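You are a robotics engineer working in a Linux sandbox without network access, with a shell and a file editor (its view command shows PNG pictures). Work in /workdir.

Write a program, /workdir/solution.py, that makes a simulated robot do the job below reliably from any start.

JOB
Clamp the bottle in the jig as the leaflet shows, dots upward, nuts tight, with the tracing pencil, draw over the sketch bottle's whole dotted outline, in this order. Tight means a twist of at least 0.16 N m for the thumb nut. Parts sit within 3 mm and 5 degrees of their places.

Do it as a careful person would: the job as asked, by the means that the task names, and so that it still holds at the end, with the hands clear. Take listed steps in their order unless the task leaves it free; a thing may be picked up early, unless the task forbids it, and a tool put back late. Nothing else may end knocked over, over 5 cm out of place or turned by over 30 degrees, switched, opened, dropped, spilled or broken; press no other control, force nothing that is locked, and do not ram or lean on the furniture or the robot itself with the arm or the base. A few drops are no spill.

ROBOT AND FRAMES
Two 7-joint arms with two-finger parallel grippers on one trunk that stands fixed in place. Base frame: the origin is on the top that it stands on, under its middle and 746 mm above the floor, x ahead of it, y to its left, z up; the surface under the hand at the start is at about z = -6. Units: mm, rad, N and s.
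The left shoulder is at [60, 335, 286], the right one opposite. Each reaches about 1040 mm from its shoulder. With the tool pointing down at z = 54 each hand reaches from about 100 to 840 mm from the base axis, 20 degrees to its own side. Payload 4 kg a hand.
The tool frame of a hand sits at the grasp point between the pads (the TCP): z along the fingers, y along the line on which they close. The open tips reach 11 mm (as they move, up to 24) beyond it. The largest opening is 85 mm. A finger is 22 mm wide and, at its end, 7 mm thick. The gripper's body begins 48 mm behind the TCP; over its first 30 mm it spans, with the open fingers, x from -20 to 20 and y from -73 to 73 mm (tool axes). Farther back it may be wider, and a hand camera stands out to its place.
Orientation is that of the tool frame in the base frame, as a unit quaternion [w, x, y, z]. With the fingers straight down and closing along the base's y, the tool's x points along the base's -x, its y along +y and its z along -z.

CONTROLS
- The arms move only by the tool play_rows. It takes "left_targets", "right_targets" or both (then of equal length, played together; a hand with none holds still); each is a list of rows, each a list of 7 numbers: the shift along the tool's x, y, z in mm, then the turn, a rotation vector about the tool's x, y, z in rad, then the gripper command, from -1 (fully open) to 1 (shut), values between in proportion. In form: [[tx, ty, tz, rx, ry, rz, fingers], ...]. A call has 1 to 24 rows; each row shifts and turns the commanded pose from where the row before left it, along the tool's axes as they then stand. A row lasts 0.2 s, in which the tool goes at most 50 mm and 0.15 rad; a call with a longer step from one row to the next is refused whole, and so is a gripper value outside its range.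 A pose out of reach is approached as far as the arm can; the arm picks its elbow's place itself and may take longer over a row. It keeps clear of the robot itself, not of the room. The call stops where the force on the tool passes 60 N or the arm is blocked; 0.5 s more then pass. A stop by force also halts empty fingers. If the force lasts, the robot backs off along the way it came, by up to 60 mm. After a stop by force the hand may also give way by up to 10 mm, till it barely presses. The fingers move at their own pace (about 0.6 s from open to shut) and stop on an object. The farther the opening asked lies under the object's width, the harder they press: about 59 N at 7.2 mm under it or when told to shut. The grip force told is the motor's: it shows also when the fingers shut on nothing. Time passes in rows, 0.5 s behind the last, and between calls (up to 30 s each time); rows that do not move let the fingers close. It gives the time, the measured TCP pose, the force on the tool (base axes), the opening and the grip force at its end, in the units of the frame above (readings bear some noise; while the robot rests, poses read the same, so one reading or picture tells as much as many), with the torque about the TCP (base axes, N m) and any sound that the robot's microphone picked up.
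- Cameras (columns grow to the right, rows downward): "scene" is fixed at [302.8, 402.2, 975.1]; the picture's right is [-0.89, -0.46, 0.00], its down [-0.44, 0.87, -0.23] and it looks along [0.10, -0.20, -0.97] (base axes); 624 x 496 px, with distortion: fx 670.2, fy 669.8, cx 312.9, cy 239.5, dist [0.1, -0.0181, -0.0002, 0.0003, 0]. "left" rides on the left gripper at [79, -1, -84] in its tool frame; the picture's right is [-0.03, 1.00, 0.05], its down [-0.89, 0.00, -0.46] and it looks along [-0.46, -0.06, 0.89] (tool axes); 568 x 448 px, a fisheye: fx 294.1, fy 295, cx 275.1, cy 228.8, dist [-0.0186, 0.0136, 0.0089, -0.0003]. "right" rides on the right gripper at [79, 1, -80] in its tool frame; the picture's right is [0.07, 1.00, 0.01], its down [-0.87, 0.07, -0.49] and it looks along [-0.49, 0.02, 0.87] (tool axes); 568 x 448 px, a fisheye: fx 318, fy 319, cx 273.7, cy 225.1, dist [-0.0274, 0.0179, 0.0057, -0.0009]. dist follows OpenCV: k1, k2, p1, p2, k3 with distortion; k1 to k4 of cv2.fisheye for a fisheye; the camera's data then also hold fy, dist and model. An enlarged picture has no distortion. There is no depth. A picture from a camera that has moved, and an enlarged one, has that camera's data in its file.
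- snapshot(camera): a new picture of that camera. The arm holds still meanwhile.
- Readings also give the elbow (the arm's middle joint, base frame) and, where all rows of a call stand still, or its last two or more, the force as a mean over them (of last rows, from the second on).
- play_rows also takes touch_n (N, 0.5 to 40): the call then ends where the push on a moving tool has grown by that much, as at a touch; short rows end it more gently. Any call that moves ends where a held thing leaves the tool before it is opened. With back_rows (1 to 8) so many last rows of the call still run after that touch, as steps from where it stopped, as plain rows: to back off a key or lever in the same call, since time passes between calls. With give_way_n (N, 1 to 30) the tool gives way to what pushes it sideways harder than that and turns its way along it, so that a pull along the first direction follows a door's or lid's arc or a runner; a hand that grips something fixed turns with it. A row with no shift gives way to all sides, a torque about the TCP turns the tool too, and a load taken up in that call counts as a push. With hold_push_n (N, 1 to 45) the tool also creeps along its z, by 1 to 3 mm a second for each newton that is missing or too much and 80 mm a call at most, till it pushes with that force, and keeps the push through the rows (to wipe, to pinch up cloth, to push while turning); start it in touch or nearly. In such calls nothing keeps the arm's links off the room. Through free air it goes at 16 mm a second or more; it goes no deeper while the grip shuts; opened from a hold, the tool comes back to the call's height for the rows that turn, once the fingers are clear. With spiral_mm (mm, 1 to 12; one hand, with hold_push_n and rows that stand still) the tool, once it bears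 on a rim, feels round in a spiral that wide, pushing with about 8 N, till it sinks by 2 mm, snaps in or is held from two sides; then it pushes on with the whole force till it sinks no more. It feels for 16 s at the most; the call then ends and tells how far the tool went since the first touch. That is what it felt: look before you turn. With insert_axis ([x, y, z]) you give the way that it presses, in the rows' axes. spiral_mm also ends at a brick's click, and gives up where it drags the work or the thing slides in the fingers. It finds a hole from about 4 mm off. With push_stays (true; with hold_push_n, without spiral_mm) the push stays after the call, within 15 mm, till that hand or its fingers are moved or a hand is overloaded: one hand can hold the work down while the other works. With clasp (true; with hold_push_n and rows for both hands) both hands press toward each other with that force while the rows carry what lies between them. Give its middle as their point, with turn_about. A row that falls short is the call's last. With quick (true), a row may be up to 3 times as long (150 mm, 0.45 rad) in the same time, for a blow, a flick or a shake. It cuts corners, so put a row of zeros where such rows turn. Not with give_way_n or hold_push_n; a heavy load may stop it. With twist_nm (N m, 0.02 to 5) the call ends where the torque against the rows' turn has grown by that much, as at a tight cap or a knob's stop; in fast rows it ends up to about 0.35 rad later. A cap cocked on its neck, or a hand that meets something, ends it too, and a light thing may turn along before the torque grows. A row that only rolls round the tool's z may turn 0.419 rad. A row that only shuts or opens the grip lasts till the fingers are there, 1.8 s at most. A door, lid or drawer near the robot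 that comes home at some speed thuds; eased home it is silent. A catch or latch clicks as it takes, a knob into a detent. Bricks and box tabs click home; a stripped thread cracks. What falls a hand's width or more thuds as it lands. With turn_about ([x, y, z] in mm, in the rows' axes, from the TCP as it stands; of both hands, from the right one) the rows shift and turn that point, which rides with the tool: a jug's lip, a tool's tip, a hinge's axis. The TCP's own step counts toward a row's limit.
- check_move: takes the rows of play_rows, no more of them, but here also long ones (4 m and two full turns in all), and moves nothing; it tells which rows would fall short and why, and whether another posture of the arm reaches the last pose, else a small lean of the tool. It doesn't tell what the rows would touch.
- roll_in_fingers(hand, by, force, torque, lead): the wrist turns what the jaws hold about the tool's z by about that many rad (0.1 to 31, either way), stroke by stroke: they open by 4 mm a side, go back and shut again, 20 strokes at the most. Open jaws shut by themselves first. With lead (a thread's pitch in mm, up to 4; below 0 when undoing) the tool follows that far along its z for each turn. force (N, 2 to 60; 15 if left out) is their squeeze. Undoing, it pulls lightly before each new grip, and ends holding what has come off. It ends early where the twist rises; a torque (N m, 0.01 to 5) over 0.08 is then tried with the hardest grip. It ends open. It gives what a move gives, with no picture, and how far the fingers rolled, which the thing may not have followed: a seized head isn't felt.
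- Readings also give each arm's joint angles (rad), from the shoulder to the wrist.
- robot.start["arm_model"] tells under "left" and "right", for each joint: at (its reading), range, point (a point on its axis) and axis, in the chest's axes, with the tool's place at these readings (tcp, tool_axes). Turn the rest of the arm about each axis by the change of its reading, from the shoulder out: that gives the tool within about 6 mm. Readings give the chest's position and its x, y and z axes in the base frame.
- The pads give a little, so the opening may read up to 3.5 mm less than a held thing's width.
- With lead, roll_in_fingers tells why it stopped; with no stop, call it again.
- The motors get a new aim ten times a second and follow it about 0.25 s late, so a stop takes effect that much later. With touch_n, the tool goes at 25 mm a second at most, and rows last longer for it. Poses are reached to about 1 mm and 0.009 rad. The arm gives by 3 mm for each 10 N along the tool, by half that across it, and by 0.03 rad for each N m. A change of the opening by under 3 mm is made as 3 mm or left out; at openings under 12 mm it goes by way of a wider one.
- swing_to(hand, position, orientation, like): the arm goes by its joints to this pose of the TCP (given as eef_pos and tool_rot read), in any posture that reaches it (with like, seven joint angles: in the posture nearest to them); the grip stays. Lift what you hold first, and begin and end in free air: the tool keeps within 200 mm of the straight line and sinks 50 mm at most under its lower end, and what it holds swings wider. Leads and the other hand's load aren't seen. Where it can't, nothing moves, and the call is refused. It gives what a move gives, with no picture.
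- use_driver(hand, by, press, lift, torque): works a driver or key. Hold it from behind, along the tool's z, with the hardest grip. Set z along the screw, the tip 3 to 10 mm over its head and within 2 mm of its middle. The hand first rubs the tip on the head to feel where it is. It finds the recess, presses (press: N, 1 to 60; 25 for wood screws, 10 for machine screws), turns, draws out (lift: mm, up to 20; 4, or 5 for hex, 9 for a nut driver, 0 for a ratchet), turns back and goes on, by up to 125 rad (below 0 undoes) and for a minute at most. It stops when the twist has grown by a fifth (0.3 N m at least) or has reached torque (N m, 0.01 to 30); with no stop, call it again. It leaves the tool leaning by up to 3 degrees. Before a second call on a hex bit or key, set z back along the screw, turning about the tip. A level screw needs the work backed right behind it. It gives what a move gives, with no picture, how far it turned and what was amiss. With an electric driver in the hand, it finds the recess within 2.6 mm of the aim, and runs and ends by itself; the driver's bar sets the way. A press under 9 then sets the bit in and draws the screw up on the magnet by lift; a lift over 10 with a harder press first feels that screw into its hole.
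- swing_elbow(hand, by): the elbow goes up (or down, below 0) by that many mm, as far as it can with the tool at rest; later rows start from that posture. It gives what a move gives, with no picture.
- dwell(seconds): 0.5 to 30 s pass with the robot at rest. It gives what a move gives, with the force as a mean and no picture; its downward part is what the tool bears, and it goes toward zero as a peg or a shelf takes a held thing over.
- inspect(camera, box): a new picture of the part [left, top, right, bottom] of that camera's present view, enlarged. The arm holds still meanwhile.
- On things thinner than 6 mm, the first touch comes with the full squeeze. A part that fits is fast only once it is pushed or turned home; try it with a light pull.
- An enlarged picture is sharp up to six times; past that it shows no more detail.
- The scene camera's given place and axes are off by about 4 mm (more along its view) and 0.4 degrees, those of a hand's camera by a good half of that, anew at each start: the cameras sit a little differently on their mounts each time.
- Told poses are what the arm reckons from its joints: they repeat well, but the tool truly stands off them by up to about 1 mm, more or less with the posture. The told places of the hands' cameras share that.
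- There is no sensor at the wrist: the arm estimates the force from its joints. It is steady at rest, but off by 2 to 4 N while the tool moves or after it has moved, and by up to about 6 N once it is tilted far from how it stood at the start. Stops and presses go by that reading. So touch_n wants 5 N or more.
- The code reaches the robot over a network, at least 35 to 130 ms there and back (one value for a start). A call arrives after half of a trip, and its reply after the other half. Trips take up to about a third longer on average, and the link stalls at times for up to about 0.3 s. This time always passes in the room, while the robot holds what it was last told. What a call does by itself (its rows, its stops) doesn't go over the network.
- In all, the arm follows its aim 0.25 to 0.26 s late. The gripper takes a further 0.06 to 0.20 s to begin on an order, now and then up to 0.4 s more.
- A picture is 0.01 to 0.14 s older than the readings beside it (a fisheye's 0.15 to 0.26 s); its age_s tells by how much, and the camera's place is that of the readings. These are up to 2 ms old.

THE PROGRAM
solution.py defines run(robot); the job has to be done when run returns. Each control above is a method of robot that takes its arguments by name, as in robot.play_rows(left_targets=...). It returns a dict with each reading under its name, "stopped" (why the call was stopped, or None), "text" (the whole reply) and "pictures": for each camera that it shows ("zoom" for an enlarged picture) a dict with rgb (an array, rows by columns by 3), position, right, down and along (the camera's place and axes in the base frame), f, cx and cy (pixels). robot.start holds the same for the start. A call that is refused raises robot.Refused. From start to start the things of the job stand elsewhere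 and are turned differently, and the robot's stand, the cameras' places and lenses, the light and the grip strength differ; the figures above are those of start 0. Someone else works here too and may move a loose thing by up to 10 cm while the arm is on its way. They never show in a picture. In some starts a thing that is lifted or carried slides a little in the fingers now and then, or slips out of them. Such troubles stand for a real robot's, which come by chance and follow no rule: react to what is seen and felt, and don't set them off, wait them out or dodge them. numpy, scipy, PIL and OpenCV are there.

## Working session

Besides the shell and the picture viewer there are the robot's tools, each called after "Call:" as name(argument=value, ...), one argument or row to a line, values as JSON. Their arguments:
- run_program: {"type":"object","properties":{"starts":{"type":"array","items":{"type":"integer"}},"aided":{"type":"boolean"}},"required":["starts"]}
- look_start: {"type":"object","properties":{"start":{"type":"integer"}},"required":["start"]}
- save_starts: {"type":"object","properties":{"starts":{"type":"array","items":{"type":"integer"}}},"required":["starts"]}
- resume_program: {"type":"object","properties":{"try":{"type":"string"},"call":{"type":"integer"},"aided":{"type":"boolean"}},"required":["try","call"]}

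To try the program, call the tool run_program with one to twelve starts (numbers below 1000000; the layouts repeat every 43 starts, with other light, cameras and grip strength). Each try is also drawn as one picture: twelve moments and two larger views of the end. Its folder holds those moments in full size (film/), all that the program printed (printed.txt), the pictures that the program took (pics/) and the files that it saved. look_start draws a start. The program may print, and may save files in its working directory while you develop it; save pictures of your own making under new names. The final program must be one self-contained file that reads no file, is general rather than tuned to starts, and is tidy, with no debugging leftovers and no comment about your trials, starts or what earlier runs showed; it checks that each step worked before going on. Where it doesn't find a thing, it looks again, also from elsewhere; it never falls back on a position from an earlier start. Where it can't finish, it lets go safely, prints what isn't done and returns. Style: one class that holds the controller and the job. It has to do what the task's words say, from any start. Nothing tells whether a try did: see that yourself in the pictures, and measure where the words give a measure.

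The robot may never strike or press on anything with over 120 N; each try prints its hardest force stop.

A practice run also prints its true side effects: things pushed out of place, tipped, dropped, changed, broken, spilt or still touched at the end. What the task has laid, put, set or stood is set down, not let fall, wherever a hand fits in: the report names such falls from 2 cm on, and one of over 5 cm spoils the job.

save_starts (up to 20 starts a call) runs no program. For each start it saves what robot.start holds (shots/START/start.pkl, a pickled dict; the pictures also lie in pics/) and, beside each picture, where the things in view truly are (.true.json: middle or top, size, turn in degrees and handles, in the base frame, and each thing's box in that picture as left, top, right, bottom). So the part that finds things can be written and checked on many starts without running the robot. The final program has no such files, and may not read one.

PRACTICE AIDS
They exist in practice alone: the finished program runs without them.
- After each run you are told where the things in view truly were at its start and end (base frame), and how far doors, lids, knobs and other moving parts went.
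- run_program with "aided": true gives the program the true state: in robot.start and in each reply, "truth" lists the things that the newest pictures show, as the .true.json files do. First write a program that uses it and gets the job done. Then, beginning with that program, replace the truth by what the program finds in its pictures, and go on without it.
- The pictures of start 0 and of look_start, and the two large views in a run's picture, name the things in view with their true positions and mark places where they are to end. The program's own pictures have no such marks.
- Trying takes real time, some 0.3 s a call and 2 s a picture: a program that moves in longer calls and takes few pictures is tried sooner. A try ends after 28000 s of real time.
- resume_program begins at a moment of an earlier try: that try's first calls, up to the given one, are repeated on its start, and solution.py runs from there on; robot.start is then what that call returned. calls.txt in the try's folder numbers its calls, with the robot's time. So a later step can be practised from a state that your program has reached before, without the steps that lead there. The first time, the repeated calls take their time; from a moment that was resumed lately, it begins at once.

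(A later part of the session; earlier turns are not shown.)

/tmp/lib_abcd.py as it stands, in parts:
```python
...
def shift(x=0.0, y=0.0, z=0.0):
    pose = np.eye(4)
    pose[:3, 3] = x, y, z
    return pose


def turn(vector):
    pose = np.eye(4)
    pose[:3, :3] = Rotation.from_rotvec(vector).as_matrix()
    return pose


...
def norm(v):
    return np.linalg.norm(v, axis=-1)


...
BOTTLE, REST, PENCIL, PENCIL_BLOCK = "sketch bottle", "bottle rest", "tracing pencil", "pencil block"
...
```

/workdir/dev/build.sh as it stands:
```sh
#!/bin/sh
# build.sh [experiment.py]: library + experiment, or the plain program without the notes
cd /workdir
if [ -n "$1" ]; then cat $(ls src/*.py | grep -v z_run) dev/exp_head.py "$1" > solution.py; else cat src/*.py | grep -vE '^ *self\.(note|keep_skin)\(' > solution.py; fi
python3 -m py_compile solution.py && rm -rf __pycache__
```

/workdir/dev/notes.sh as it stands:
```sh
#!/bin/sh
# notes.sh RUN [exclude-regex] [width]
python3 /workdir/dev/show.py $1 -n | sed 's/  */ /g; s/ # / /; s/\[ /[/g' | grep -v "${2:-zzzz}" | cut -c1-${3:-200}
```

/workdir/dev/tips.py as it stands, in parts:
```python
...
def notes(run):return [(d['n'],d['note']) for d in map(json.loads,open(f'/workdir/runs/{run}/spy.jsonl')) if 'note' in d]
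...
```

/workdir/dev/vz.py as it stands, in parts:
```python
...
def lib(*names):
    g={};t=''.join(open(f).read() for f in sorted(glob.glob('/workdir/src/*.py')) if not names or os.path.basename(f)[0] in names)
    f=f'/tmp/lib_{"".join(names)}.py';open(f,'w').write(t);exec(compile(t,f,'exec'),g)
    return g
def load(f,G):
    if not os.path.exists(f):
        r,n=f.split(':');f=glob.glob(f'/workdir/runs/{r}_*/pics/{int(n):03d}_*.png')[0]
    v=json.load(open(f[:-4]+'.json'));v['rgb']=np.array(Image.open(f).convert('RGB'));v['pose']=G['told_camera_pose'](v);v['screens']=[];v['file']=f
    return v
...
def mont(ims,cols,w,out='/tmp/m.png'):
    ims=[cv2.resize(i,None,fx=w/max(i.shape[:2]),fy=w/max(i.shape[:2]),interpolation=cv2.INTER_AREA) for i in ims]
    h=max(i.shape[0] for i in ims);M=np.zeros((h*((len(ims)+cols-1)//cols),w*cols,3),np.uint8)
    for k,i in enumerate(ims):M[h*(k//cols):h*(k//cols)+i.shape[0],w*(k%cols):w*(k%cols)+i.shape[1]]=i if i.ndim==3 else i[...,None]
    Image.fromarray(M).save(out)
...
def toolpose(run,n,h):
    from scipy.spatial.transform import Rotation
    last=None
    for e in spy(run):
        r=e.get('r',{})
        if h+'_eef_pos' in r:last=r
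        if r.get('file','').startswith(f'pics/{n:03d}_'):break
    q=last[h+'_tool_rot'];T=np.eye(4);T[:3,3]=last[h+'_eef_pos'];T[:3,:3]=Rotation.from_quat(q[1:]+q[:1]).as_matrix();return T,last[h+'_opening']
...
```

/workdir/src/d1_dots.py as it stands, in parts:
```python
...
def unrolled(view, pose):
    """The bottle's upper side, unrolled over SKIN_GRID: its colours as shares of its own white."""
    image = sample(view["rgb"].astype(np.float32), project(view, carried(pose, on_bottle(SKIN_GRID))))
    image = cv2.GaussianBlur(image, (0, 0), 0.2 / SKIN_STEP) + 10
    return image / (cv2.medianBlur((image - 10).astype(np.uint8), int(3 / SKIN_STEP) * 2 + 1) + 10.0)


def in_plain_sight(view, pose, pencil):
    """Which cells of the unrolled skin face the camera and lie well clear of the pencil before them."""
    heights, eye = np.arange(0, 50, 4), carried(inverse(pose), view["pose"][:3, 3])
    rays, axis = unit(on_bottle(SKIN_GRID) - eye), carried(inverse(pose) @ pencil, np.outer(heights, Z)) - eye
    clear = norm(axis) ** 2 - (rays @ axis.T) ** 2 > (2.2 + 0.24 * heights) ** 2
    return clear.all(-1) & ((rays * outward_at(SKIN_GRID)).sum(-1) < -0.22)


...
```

```bash
cd /workdir; cat src/j_draw.py
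```

```text
    # ------------------------------------------------------------ the bottle's dots

    def dots_view(self, hand):
        corners = on_bottle(np.array(list(itertools.product((-3, 64), (-28, 0, 28)))))
        view = self.enlarge(hand, carried(self.poses[BOTTLE], corners), 5)
        if view is None:
            raise Trouble("the bottle is out of sight")
        self.note("skin", view["file"])
        return view

    def study_bottle(self):
        """Measures the bottle in the jig, with its frame turned to the dots; gives their spots, or None if not all show."""
        for _ in range(3):
            self.poses[BOTTLE] = self.poses[JIG] @ shift(z=BOTTLE_IN_JIG)
            hand = self.look_down_on(carried(self.poses[BOTTLE], (25, 0, BELLY_RADIUS)))
            if self.watch(hand, JIG) and self.sight(hand, BOTTLE):
                break
        else:
            raise Trouble("the bottle isn't seen in the jig")
        skin = unrolled(self.dots_view(hand), self.poses[BOTTLE])
        self.keep_skin(skin)
        spots = blue_dots(skin)
        dots = closed_loop(spots) if 5 < len(spots) < 120 else spots[:0]
        around = dots[:, 1].mean() if len(dots) > 5 else 2 * BELLY_RADIUS
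        self.poses[BOTTLE] = self.poses[BOTTLE] @ turn(-around / BELLY_RADIUS * X)
        self.note("bottle", len(dots), self.bottle_offsets()[0].round(1), np.degrees(self.bottle_offsets()[1]).round(1))
        whole = len(dots) > 30 and norm(dots - np.roll(dots, 1, 0)).max() < 10
        return dots - [0, around] if whole else None

    def bottle_offsets(self):
        """How far the bottle lies short of the end stop, and how far its dots are turned from the top."""
        pose = inverse(self.poses[JIG]) @ self.poses[BOTTLE]
        return STOP_X - BOTTLE_BODY[-1][0] - pose[0, 3], rotation_vector(pose)[0]

    def align_bottle(self, short=1.2, askew=0.04):
        """Turns the dots up and slides the bottle to the end stop, unless it lies that well; gives the dots' spots."""
        for _ in range(14):
            dots = self.study_bottle()
            offset, roll = self.bottle_offsets()
            if dots is not None and offset < short and abs(roll) < askew:
                return dots
            short, askew = min(short + 0.3, 2.5), min(askew + 0.01, 0.075)
            self.turn_bottle(offset + 1.2, -roll)
        raise Trouble("the bottle doesn't lie with its dots upward")

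    def turn_bottle(self, slide, roll):
        around, first, options = self.kit_spheres(without=[JIG, *self.fitted]), level(self.poses[BOTTLE]), []
        for hand, (cost, grip, _), most in itertools.product(HANDS, SHAPES[BOTTLE]["grips"], (0.8, 0.4, 0.2)):
            last = first @ shift(x=slide) @ turn(np.clip(roll, -most, most) * X)
            if abs(grip[0, 3] - 12) < 5 and abs((last @ grip)[2, 1]) < 0.42:
                margin = min(self.approach_margin(hand, pose @ grip, 66, around, 60) for pose in (first, last))
                cost += 3 * (hand != self.busy) + 50 * max(0, abs(roll) - most) + 1000 * (margin < 0)
                options.append((margin - cost - self.doubt(hand, first @ grip), hand, first @ grip, last @ grip))
        merit, hand, start, goal = max(options, key=lambda option: option[0])
        if merit < -500:
            raise Trouble("the bottle is out of reach")
        self.set_fingers(hand, 66)
        self.travel(hand, shift(z=35) @ slid_up(start))
        if any(self.feel(hand, pose) > 3 for pose in (slid_up(start), start)):
            raise Trouble("something is in the way of the bottle")
        self.settle(hand, start)
        self.set_fingers(hand, SHAPES[BOTTLE]["width"] - 3)
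        self.move(hand, goal, 2, 0.04, pressing=True, touch_n=15)
        self.release(hand, 66)

    # ------------------------------------------------------------ drawing

    def tip(self, hand):
        """Where the pencil's tip is, in the bottle's frame."""
        return (inverse(self.poses[BOTTLE]) @ self.tool(hand) @ self.held[hand][1])[:3, 3]

    def tip_to(self, hand, point):
        """The tool pose that brings the pencil's tip to a point in the bottle's frame."""
        now = (self.aims[hand] @ self.held[hand][1])[:3, 3]
        return shift(*(carried(self.poses[BOTTLE], point) - now)) @ self.aims[hand]

    def find_tip(self, hand, point):
        """Holds the pencil before a point of the bottle, and notes how it has swivelled in the fingers."""
        in_hand, eye = self.held[hand][1], self.mounts[hand][:3, 3]
        self.move(hand, self.tip_to(hand, point) @ shift(*18 * unit(eye - in_hand[:3, 3])), 15)
        self.rest()
        self.check_hold(hand)
        view = self.enlarge(hand, (self.tool(hand) @ in_hand)[:3, 3], 11)
        pixel = lead_tip(view, view["tool"] @ in_hand)
        self.note("tip", view["file"], pixel)
        if pixel is None:
            raise Trouble("the pencil's tip isn't seen")
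        pivot = carried(in_hand, PENCIL_PIVOT * Z)
        axes = pivot - eye - np.outer(np.arange(140, 210, 0.1), sight_lines(view, pixel) @ view["tool"][:3, :3])
        swivel = np.cross(in_hand[:3, 2], unit(axes[np.abs(norm(axes) - PENCIL_PIVOT).argmin()]))
        self.held[hand] = PENCIL, nudged(in_hand, shift(*pivot), np.append(0 * Z, swivel))

    def register(self, hand, dots):
        """Finds from pictures where the dots and the pencil's tip are; gives how far off they were."""
        bottle, tip = self.poses[BOTTLE], self.held[hand][1][:3, 3]
        ends = on_bottle(np.array([(dots[:, 0].min(), 0), (dots[:, 0].max(), 0)]))
        self.find_tip(hand, ends[(carried(bottle, ends) @ self.aims[hand][:3, 0]).argmin()])
        view = self.dots_view(hand)
        pose = follow_dots(view, bottle, dots)
        if pose is None:
            raise Trouble("the dots aren't where they were")
        self.poses[BOTTLE] = pose
        self.skin = unrolled(view, pose) * in_plain_sight(view, pose, view["tool"] @ self.held[hand][1])[..., None]
        change = carried(pose - bottle, ends) - self.aims[hand][:3, :3] @ (self.held[hand][1][:3, 3] - tip)
        self.note("register", change.ravel(), self.held[hand][1][:3, 3], np.multiply(self.bottle_offsets(), [1, 57.3]))
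        return norm(change[:, :2]).max()

    def touch_down(self, hand, spot, height):
        """Lowers the pencil onto a spot, from a height that covers all doubt; gives the force read in the air.

        The touch also tells how far the tip is from the camera: the less, the more the spot faces away from that.
        """
        outward = outward_at(spot)
        self.move(hand, self.tip_to(hand, on_bottle(spot) + (height + 3) * outward), 15)
        self.move(hand, self.tip_to(hand, on_bottle(spot) + height * outward))
        up, forces = self.poses[BOTTLE][:3, :3] @ outward, [self.force(hand)]
        for _ in range(int(5 * height + 8)):
            self.move(hand, shift(*-0.4 * up) @ self.aims[hand], pressing=True)
            self.check_hold(hand)
            forces.append(self.force(hand))
            idle = np.median(forces[-10:-2] or forces[:1], axis=0)
            if min((forces[-2:] - idle) @ up) > 1.6:
                self.note("touch", np.round(forces @ up, 1), skin_height(self.tip(hand)).round(1))
                sight = unit((self.held[hand][1] - self.mounts[hand])[:3, 3])
                facing = -up @ self.aims[hand][:3, :3] @ sight
                deeper = skin_height(self.tip(hand)) * facing / max(facing ** 2, 0.5)
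                self.held[hand] = PENCIL, shift(*deeper * sight) @ self.held[hand][1]
                return idle
        raise Trouble("the pencil doesn't touch the bottle")

    def trace(self, hand, path):
        """Draws along a path of close spots till it ends or the tip sticks; gives the spots on which the tip has rested.

        The arm is springy and the tip drags behind its aim, so each step pulls the tip toward a spot a little ahead.
        """
        bottle, idle = self.poses[BOTTLE], self.touch_down(hand, path[0], 2.0)
        axis = (inverse(bottle) @ self.aims[hand] @ self.held[hand][1])[:3, 2]
        give = SIDE_GIVE * np.eye(3) + (END_GIVE - SIDE_GIVE) * np.outer(axis, axis)
        push, drag, felt, left, marks = 0.8 * PENCIL_PUSH, 0.6 * PENCIL_PUSH, [PENCIL_PUSH], [np.inf] * 4, []
        while True:
            tip = self.tip(hand)
            marks += [spot_under(tip)] if felt[-1] > 0.6 else []
            path = path[norm(path[:30] - spot_under(tip)).argmin():]
            left.append(len(path))
            if len(path) <= 9 or left[-5] - len(path) < 4 or felt[-1] > 15 or norm(tip - on_bottle(path[0])) > 3:
                break
            outward = outward_at(path[8])
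            goal = on_bottle(path[8]) + skin_height(tip) * outward
            onward = unit(goal - tip)
            if self.move(hand, self.tip_to(hand, goal + give @ (drag * onward - push * outward)), 1.2, pressing=True):
                break
            felt.append((self.force(hand) - idle) @ bottle[:3, :3] @ outward)
            push = np.clip(push + 0.35 * np.clip(PENCIL_PUSH - felt[-1], -3, 3), 0, 9)
            drag = np.clip(drag + 0.4 * (goal - self.tip(hand)) @ onward / SIDE_GIVE, 0, 6)
        self.note("trace", len(path), skin_height(tip).round(1), np.round(felt, 1), norm(np.diff(marks, axis=0)).round(1))
        self.move(hand, self.tip_to(hand, self.tip(hand) + 5 * outward_at(path[0])))
        self.rise(hand, 12)
        return marks

    def trace_outline(self, hand, dots):
        """Goes over the outline, once the bottle lies still, and again wherever the line isn't both felt and seen.

        A stroke counts only if neither the pencil nor the bottle has shifted meanwhile. Where the line is seen to
        come out beside the tip's way, the next strokes make up for that. On the bottle's sides the round tip bears
        with its inner flank, so the strokes are spread a little from the first.
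        """
        loop = evenly([*dots, dots[0]], 0.25)
        self.register(hand, dots)
        self.touch_down(hand, loop[loop[:, 0].argmin()], 6)
        self.rise(hand, 16)
        for _ in range(6):
            if self.register(hand, dots) < 0.6:
                break
            self.rest(12)
        rounds = [(0.6, 1), (0.6, 1), (1.5, 1), (1.5, -1), (1.7, -1), (1.7, 1), (2.0, -1)]
        strokes = sorted(downhill_strokes(loop), key=lambda stroke: abs(loop[stroke[-1] % len(loop), 1]))
        earlier, bare, marks, offsets, spread = self.marks, self.skin, np.zeros((0, 2)), [], np.array([1, 1.025])
        for (within, sense), stroke in itertools.product(rounds, strokes):
            stroke, step = stroke[::sense], sense * np.sign(stroke[1] - stroke[0])
            spots, seen = loop[stroke % len(loop)], np.vstack([earlier, pencil_specks(bare, self.skin)])
            due = stroke[np.maximum(mark_distances(spots, self.marks), mark_distances(spots, seen) - 0.3) > within]
            if len(due):
                path, before = loop[np.arange(due[0] - 4 * step, due[-1] + 11 * step, step) % len(loop)], self.skin
                fresh = self.trace(hand, (path - line_drift(offsets, path)) * spread) / spread
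                if self.register(hand, dots) < 1.6:
                    marks, offsets = np.vstack([marks, fresh]), [*offsets, *line_offsets(before, self.skin, fresh)]
                    self.marks = np.vstack([earlier, marks + line_drift(offsets, marks)])
                self.note("marks", within, sense, len(due), len(offsets), norm(line_drift(offsets, loop)).max().round(1), (cdist(loop, self.marks).min(1, initial=9) > 1.5).sum())
        if mark_distances(loop, self.marks).max() > 2.2:
            raise Trouble("a part of the outline isn't drawn over")

    def plan_drawing(self, holds):
        """The best way to draw with the pencil while the other hand takes one of the holds, and to take it for that."""
        best = dict(merit=-np.inf)
        for hand in [self.holder(PENCIL)] if self.holder(PENCIL) else HANDS:
            plan = self.plan_seat(PENCIL, hands=[hand])
            if plan["merit"] > best["merit"]:
                drawing = self.plan_with_hold(hand, self.slants(hand, plan["grip"]), holds)
                both = {**plan, **drawing, "merit": plan["merit"] + drawing["merit"] - 30}
                best = max(best, both, key=lambda option: option["merit"])
        return best

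    def draw(self):
        """Traces the dotted outline with the pencil, while the other hand keeps the bottle from rolling.

        A grip keeps the bottle stiller than a press does, so the jig is shifted if that makes room for one.
        """
        grips = gripping_holds()
        presses = [(cost + 40, pose, width) for cost, pose, width in pressing_holds(BOTTLE_SPOTS[1:])]
        self.put_pencil_back()
        if not self.spoilt and "hand" not in self.plan_drawing(grips):
            self.shift_jig(partial(self.plan_drawing, grips))
        dots = self.align_bottle()
        plan = self.fetch(PENCIL, partial(self.plan_drawing, grips + presses))
        hand = plan["hand"]
        self.note("draw", hand, plan["merit"], plan["poses"][0][:3, 2], plan["holds"][0][1][:3, 2], plan["holds"][0][1][:3, 3], plan["holds"][0][2])
        self.go_to_work(plan, plan["poses"][-1])
        with self.holding(other(hand), plan["holds"]):
            try:
                self.trace_outline(hand, dots)
            except Trouble:
                if hand in self.held:
                    self.rise(hand, 16)
                    self.register(hand, dots)
                raise
            finally:
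                self.rise(hand, 15, 8)
                self.move(hand, self.poses[JIG] @ plan["poses"][-1], 10)

    def look_at_tip(self, hand):
        plan = self.plan(PENCIL, None, [], *self.seats(PENCIL), [JIG, *self.fitted])
        if "hand" in plan:
            self.travel(hand, shift(z=35) @ plan["place"] @ plan["grip"])
            self.find_tip(hand, on_bottle(np.array([33.0, 0.0])))

    def put_pencil_back(self):
        """Stands the pencil in its block, wherever it is."""
        for _ in range(8):
            if PENCIL in self.lost:
                self.search(PENCIL)
            if self.riders(PENCIL):
                return
            hand, plan = self.holder(PENCIL), self.plan_relay(PENCIL)
            if "hand" not in plan:
                break
            if not hand:
                self.take(PENCIL, plan)
                continue
            seat = inverse(self.poses[PENCIL_BLOCK]) @ plan["place"] @ plan["grip"]
            self.travel(hand, within_reach(self.arms[hand], shift(z=65) @ self.poses[PENCIL_BLOCK] @ seat))
            if self.watch(hand, PENCIL_BLOCK):
                goal = self.poses[PENCIL_BLOCK] @ seat
                self.feel(hand, shift(z=39) @ goal, 6)
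                self.settle(hand, shift(z=39) @ goal)
                if self.feel(hand, goal, 6) < 14:
                    self.let_go(hand, 85)
                    self.poses[PENCIL] = self.poses[PENCIL_BLOCK] @ shift(z=PENCIL_IN_BLOCK)
                    self.watch(hand, PENCIL)
                else:
                    self.rise(hand, 45)
                    self.look_at_tip(hand)
        raise Trouble("the pencil doesn't go into its block")
```

```bash
cd /workdir/dev; export OMP_NUM_THREADS=1; cat vz.py; ./notes.sh 045_start416 2>/dev/null | grep -E "skin|register" | head -12; ls ../runs/045_start416 | head -20; cat regskins.py
```

```text
import json,glob,os,sys,numpy as np,cv2
from PIL import Image
def lib(*names):
    g={};t=''.join(open(f).read() for f in sorted(glob.glob('/workdir/src/*.py')) if not names or os.path.basename(f)[0] in names)
    f=f'/tmp/lib_{"".join(names)}.py';open(f,'w').write(t);exec(compile(t,f,'exec'),g)
    return g
def load(f,G):
    if not os.path.exists(f):
        r,n=f.split(':');f=glob.glob(f'/workdir/runs/{r}_*/pics/{int(n):03d}_*.png')[0]
    v=json.load(open(f[:-4]+'.json'));v['rgb']=np.array(Image.open(f).convert('RGB'));v['pose']=G['told_camera_pose'](v);v['screens']=[];v['file']=f
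    return v
def overlay(G,v,items,others=(),k=1):
    im=cv2.resize(v['rgb'],None,fx=k,fy=k,interpolation=cv2.INTER_CUBIC)
    for shape,pose in items:
        eye=v['pose'][:3,3];P,_=G['outline'](shape,G['carried'](np.linalg.inv(pose),eye));P=G['carried'](pose,P)
        P=P[~G['hidden'](P,eye,[(shape['solids'],pose),*v['screens'],*others])]
        for u in G['project'](v,P):
            if abs(u).max()<5000: cv2.circle(im,(int(((u[0]+.5)*k-.5)*16),int(((u[1]+.5)*k-.5)*16)),16,(0,255,0),-1,cv2.LINE_AA,4)
    return im
def mont(ims,cols,w,out='/tmp/m.png'):
    ims=[cv2.resize(i,None,fx=w/max(i.shape[:2]),fy=w/max(i.shape[:2]),interpolation=cv2.INTER_AREA) for i in ims]
    h=max(i.shape[0] for i in ims);M=np.zeros((h*((len(ims)+cols-1)//cols),w*cols,3),np.uint8)
    for k,i in enumerate(ims):M[h*(k//cols):h*(k//cols)+i.shape[0],w*(k%cols):w*(k%cols)+i.shape[1]]=i if i.ndim==3 else i[...,None]
    Image.fromarray(M).save(out)
def spy(run):
    d=run if os.path.isdir(run) else sorted(glob.glob(f'/workdir/runs/{run}*'))[0]
    return [json.loads(l) for l in open(d+'/spy.jsonl')]
def toolpose(run,n,h):
    from scipy.spatial.transform import Rotation
    last=None
    for e in spy(run):
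        r=e.get('r',{})
        if h+'_eef_pos' in r:last=r
        if r.get('file','').startswith(f'pics/{n:03d}_'):break
    q=last[h+'_tool_rot'];T=np.eye(4);T[:3,3]=last[h+'_eef_pos'];T[:3,:3]=Rotation.from_quat(q[1:]+q[:1]).as_matrix();return T,last[h+'_opening']
def survey(d,G,tags=None):
    import pickle
    out=[]
    for tag,v in pickle.load(open(d+'/views.pkl','rb')):
        if tags and tag not in tags:continue
        v['rgb']=np.array(Image.open(d+'/'+v['file']).convert('RGB'));v['tag']=tag
        v['screens']=[(G['hand_solids'](85)[:7],v['tool'])] if 'tool' in v else []
        out.append(v)
    return out
377 skin pics/420_zoom.png
416 skin pics/461_zoom.png
1089 skin pics/1154_zoom.png
1121 skin pics/1187_zoom.png
1325 skin pics/1394_zoom.png
1325 register [-0.9 -0.1 -0.63 -0.71 -0.08 -0.66] [0.58 -0.05 68.2 ] [0.18 -1.63]
1352 skin pics/1421_zoom.png
1352 register [-1.1 -0.87 -0.32 -1.09 -0.87 -0.45] [1.37 -0. 66.79] [1.01 -3.95]
1357 skin pics/1426_zoom.png
1357 register [0.44 -0.34 -0. 0.34 -0.35 0. ] [1.37 -0. 66.79] [1.39 -4.08]
1381 skin pics/1450_zoom.png
1381 register [-0.16 -0.21 -0.34 -0.09 -0.21 -0.2 ] [1.1 -0.02 67.1 ] [1.55 -4.29]
calls.txt
end.pkl
film
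film.png
fit.pkl
pics
printed.txt
skin1.png
skin2.png
skin3.png
skin4.png
skin5.png
skin6.png
solution.py
spy.jsonl
tig.pkl
tra.pkl
trouble1.pkl
trouble2.pkl
import sys,glob,re,importlib,pickle
from vz import *
G=lib('a','b','c','d');globals().update({k:v for k,v in G.items() if not k.startswith('__')})
run=sys.argv[1];E=importlib.import_module('ends'+run).E
out={}
for s,e in E.items():
    jig=shift(*e[0][:2],e[0][2]-50)@turn(np.radians(e[0][3])*Z)
    fs=sorted(glob.glob(f'/workdir/runs/{run}_start{s}/pics/*_zoom.png'),key=lambda f:int(re.findall(r'(\d+)_zoom',f)[0]))
    for _ in range(2):jig,sj=fit_near(JIG,jig,load(fs[-3],G),[(SHAPES[BOTTLE]['solids'],jig@shift(z=BOTTLE_IN_JIG))],8)
    pose,sb=fit_near(BOTTLE,jig@shift(z=BOTTLE_IN_JIG),load(fs[-2],G),[(SHAPES[JIG]['solids'],jig)],5)
    v=load(fs[-1],G);dots=closed_loop(blue_dots(unrolled(v,pose)));pose=pose@turn(-dots[:,1].mean()/BELLY_RADIUS*X)
    top=unrolled(v,pose);dots=closed_loop(blue_dots(top))
    J=[json.load(open(f[:-4]+'.json')) for f in fs];num=[int(re.findall(r'(\d+)_zoom',f)[0]) for f in fs]
    regs=[]
    for i in range(len(fs)-4,0,-1):
        if num[i]-num[i-1]==1 and num[i+1]-num[i]>1:
            v=load(fs[i],G)
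            try:p=follow_dots(v,pose,dots)
            except Exception:p=None
            if p is not None:regs.append((num[i],unrolled(v,p).astype(np.float16)))
        if regs and regs[-1][0]-num[i]>120:break
    out[s]=dict(dots=dots,top=top,regs=regs[::-1]);print(s,len(regs),regs[0][0],flush=True)
pickle.dump(out,open(f'/tmp/regs{run}.pkl','wb'))
x0,x1,y0,y1=[int(t/SKIN_STEP) for t in(-3+25,66+25,-25+32,25+32)]
mont([(o['regs'][-1][1].astype(np.float32)[y0:y1,x0:x1].clip(.4,1.05)*390-156).clip(0,255).astype(np.uint8) for o in out.values()],4,470)
```

```bash
cd /workdir/dev; export OMP_NUM_THREADS=1; cat t_outline.py; timeout 500 python3 t_outline.py 2>&1 | tail -20
```

```text
import pickle,sys,time
sys.path.insert(0,'/workdir');sys.dont_write_bytecode=True
from solution import *
for s,o in pickle.load(open('/tmp/regs046.pkl','rb')).items():
    R=[k.astype(np.float32) for _,k in o['regs']];R=[k for k in R if ((k[...,0]-k[...,2])>.2).sum()>10]
    class J(SketchingJob):
        def __init__(j):j.marks=np.zeros((0,2));j.n=0;j.L=[]
        def register(j,h,d):j.skin=R[min(j.n,len(R)-1)];j.n+=1;return .1
        def touch_down(j,*a):pass
        def rise(j,*a):pass
        def trace(j,h,p):j.L.append(len(p)//4);return list(p[:-6:7]) if len(p)>16 else [p[0]]
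    j=J();t=time.time();j.trace_outline('left',o['dots']);print(s,len(j.L),j.L[18:],'%.1fs'%(time.time()-t))
475 36 [17, 20, 4, 9, 5, 4, 9, 5, 4, 9, 5, 4, 9, 5, 4, 8, 5, 4] 1.7s
477 30 [16, 19, 4, 5, 4, 5, 4, 4, 3, 4, 3, 4] 1.4s
480 26 [16, 19, 4, 4, 4, 4, 3, 3] 1.2s
483 29 [19, 16, 14, 4, 14, 4, 14, 3, 14, 3, 6] 1.3s
484 21 [21, 17, 4] 1.2s
488 36 [16, 19, 4, 4, 4, 14, 4, 4, 4, 14, 4, 4, 4, 13, 4, 4, 4, 13] 1.5s
492 34 [17, 20, 9, 5, 14, 9, 19, 14, 4, 18, 14, 4, 18, 14, 4, 13] 1.5s
502 35 [16, 21, 12, 11, 13, 19, 4, 6, 11, 4, 5, 11, 4, 5, 11, 5, 11] 1.6s
503 28 [21, 16, 5, 4, 5, 4, 5, 4, 4, 3] 1.4s
504 48 [18, 21, 4, 4, 19, 4, 4, 4, 9, 4, 4, 6, 4, 4, 9, 3, 4, 6, 4, 3, 9, 3, 4, 6, 4, 3, 9, 3, 5, 8] 1.9s
511 23 [20, 16, 4, 15, 3] 1.2s
513 39 [16, 21, 4, 4, 5, 8, 3, 4, 5, 8, 3, 4, 5, 8, 3, 4, 5, 8, 3, 4, 7] 1.5s
```

```bash
cd /workdir/dev; export OMP_NUM_THREADS=1; cat > t_plain.py <<'E'
import sys,pickle,time,re,subprocess
from vz import *
G=lib('a','b','c','d');globals().update({k:v for k,v in G.items() if not k.startswith('__')})
ims=[]
for run in sys.argv[1:]:
    d='/workdir/runs/'+run
    st=pickle.load(open(d+'/end.pkl','rb'))
    L=subprocess.run(['./notes.sh',run],capture_output=True,text=True).stdout.splitlines()
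    regs=[(L[i-1],L[i]) for i in range(len(L)) if ' register ' in L[i] and ' skin ' in L[i-1]]
    a,b=regs[-1]
    f=a.split()[-1];n=int(re.findall(r'(\d+)_zoom',f)[0])
    tipin=np.array(re.findall(r'\[([^\]]*)\]',b)[1].split(),float)
    v=load(d+'/'+f,G)
    best=None
    for h in('left','right'):
        T,_=toolpose(d,n,h)
        e=np.linalg.norm((T@st['mounts'][h])[:3,3]-v['pose'][:3,3])
        if best is None or e<best[0]:best=(e,h,T)
    _,h,T=best
    v['pose']=T@st['mounts'][h]@np.linalg.inv(st['told'][h])@np.linalg.inv(T)@v['pose'] if 'told' in st else v['pose']
    pencil=T@shift(*tipin)@turn(np.pi*Y)
    pose=st['poses'][BOTTLE]
    t=time.time();m=in_plain_sight(v,pose,pencil);print(run,list(st),h,tipin,m.shape,m.mean(),time.time()-t)
    sk=unrolled(v,pose)
    im=(sk.clip(.4,1.05)*390-156).clip(0,255)
    im[~m]*=np.array([.6,.9,.6])
    ims+=[v['rgb'],im.astype(np.uint8)]
mont(ims,4,480)
E
ls -d ../runs/045_* ; python3 t_plain.py $(ls -d ../runs/045_* | head -6 | xargs -n1 basename)
```

```text
../runs/045_start406
../runs/045_start409
../runs/045_start416
../runs/045_start417
../runs/045_start418
../runs/045_start420
../runs/045_start425
../runs/045_start426
../runs/045_start429
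../runs/045_start432
../runs/045_start434
../runs/045_start441
045_start406 ['reading', 'arms', 'mounts', 'grips', 'aims', 'trunk', 'table', 'room', 'poses', 'held', 'fitted', 'lost', 'calibration', 'busy', 'last_goal', 'spoilt', 'blocked', 'free_turn', 'marks', 'skin', 'ntr', 'nskin', 'late', 'start', 'x'] right [ 8.74 -0.17 67.15] (427, 647) 0.7309578707708791 0.09402179718017578
045_start409 ['reading', 'arms', 'mounts', 'grips', 'aims', 'trunk', 'table', 'room', 'poses', 'held', 'fitted', 'lost', 'calibration', 'busy', 'last_goal', 'spoilt', 'blocked', 'free_turn', 'marks', 'skin', 'nskin', 'late', 'start', 'x'] right [-1.000e-01  4.000e-02  6.704e+01] (427, 647) 0.8244573223923061 0.06534600257873535
045_start416 ['reading', 'arms', 'mounts', 'grips', 'aims', 'trunk', 'table', 'room', 'poses', 'held', 'fitted', 'lost', 'calibration', 'busy', 'last_goal', 'spoilt', 'blocked', 'free_turn', 'marks', 'skin', 'ntr', 'nskin', 'late', 'start', 'x'] right [2.800e-01 6.000e-02 6.697e+01] (427, 647) 0.702467522595731 0.10966277122497559
045_start417 ['reading', 'arms', 'mounts', 'grips', 'aims', 'trunk', 'table', 'room', 'poses', 'held', 'fitted', 'lost', 'calibration', 'busy', 'last_goal', 'spoilt', 'blocked', 'free_turn', 'marks', 'skin', 'ntr', 'nskin', 'late', 'start', 'x'] right [ 2.42 -0.1  66.96] (427, 647) 0.8500591814499636 0.07015872001647949
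045_start418 ['reading', 'arms', 'mounts', 'grips', 'aims', 'trunk', 'table', 'room', 'poses', 'held', 'fitted', 'lost', 'calibration', 'busy', 'last_goal', 'spoilt', 'blocked', 'free_turn', 'marks', 'skin', 'nskin', 'ntr', 'late', 'start', 'x'] left [ 2.09  0.2  67.14] (427, 647) 0.8462838754981558 0.08843636512756348
045_start420 ['reading', 'arms', 'mounts', 'grips', 'aims', 'trunk', 'table', 'room', 'poses', 'held', 'fitted', 'lost', 'calibration', 'busy', 'last_goal', 'spoilt', 'blocked', 'free_turn', 'marks', 'skin', 'ntr', 'nskin', 'late', 'start', 'x'] right [1.980e+00 1.000e-02 6.711e+01] (427, 647) 0.8376220278062323 0.07223653793334961
```

View /tmp/m.png

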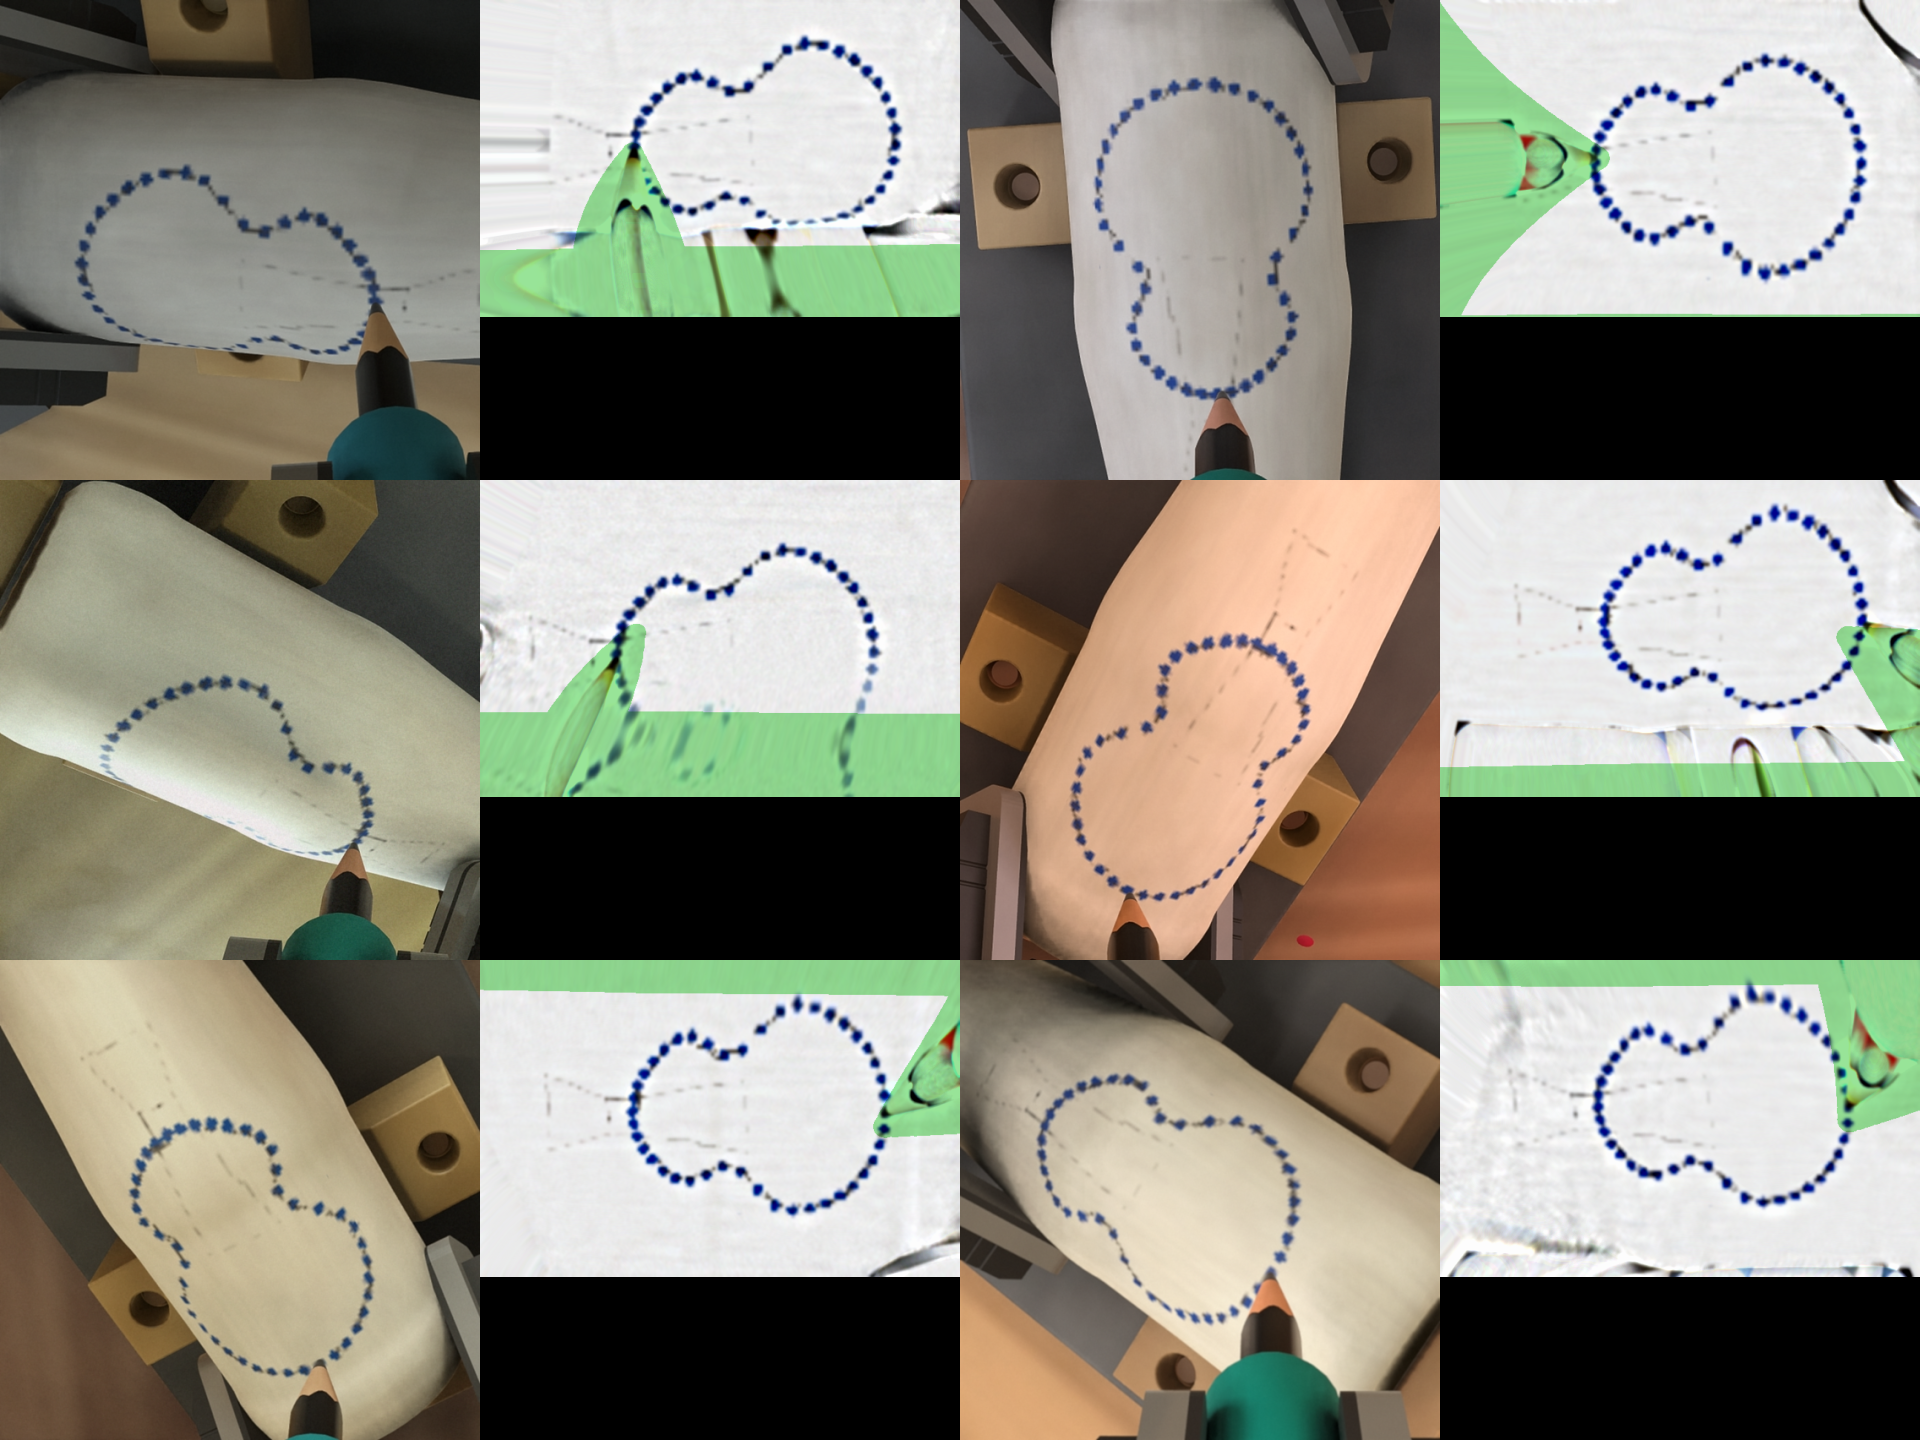

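```bash
cd /workdir; dev/build.sh; python3 dev/lint.py | tail -5; cp solution.py dev/solution_048.py; python3 -c "
for s in [43895,834704,439863,25809,108432,1656,277621,505944,760019,962967,856335,66605]: print(s,s%43,end='; ')"; grep -n "note(\|keep_skin\|pickle\|open(" solution.py | head
```

```text
undefined attempt trouble
2570 lines; >120: 53 >130: 0 >140: 0
43895 35; 834704 31; 439863 16; 25809 9; 108432 29; 1656 22; 277621 13; 505944 6; 760019 37; 962967 25; 856335 33; 66605 41; 
```

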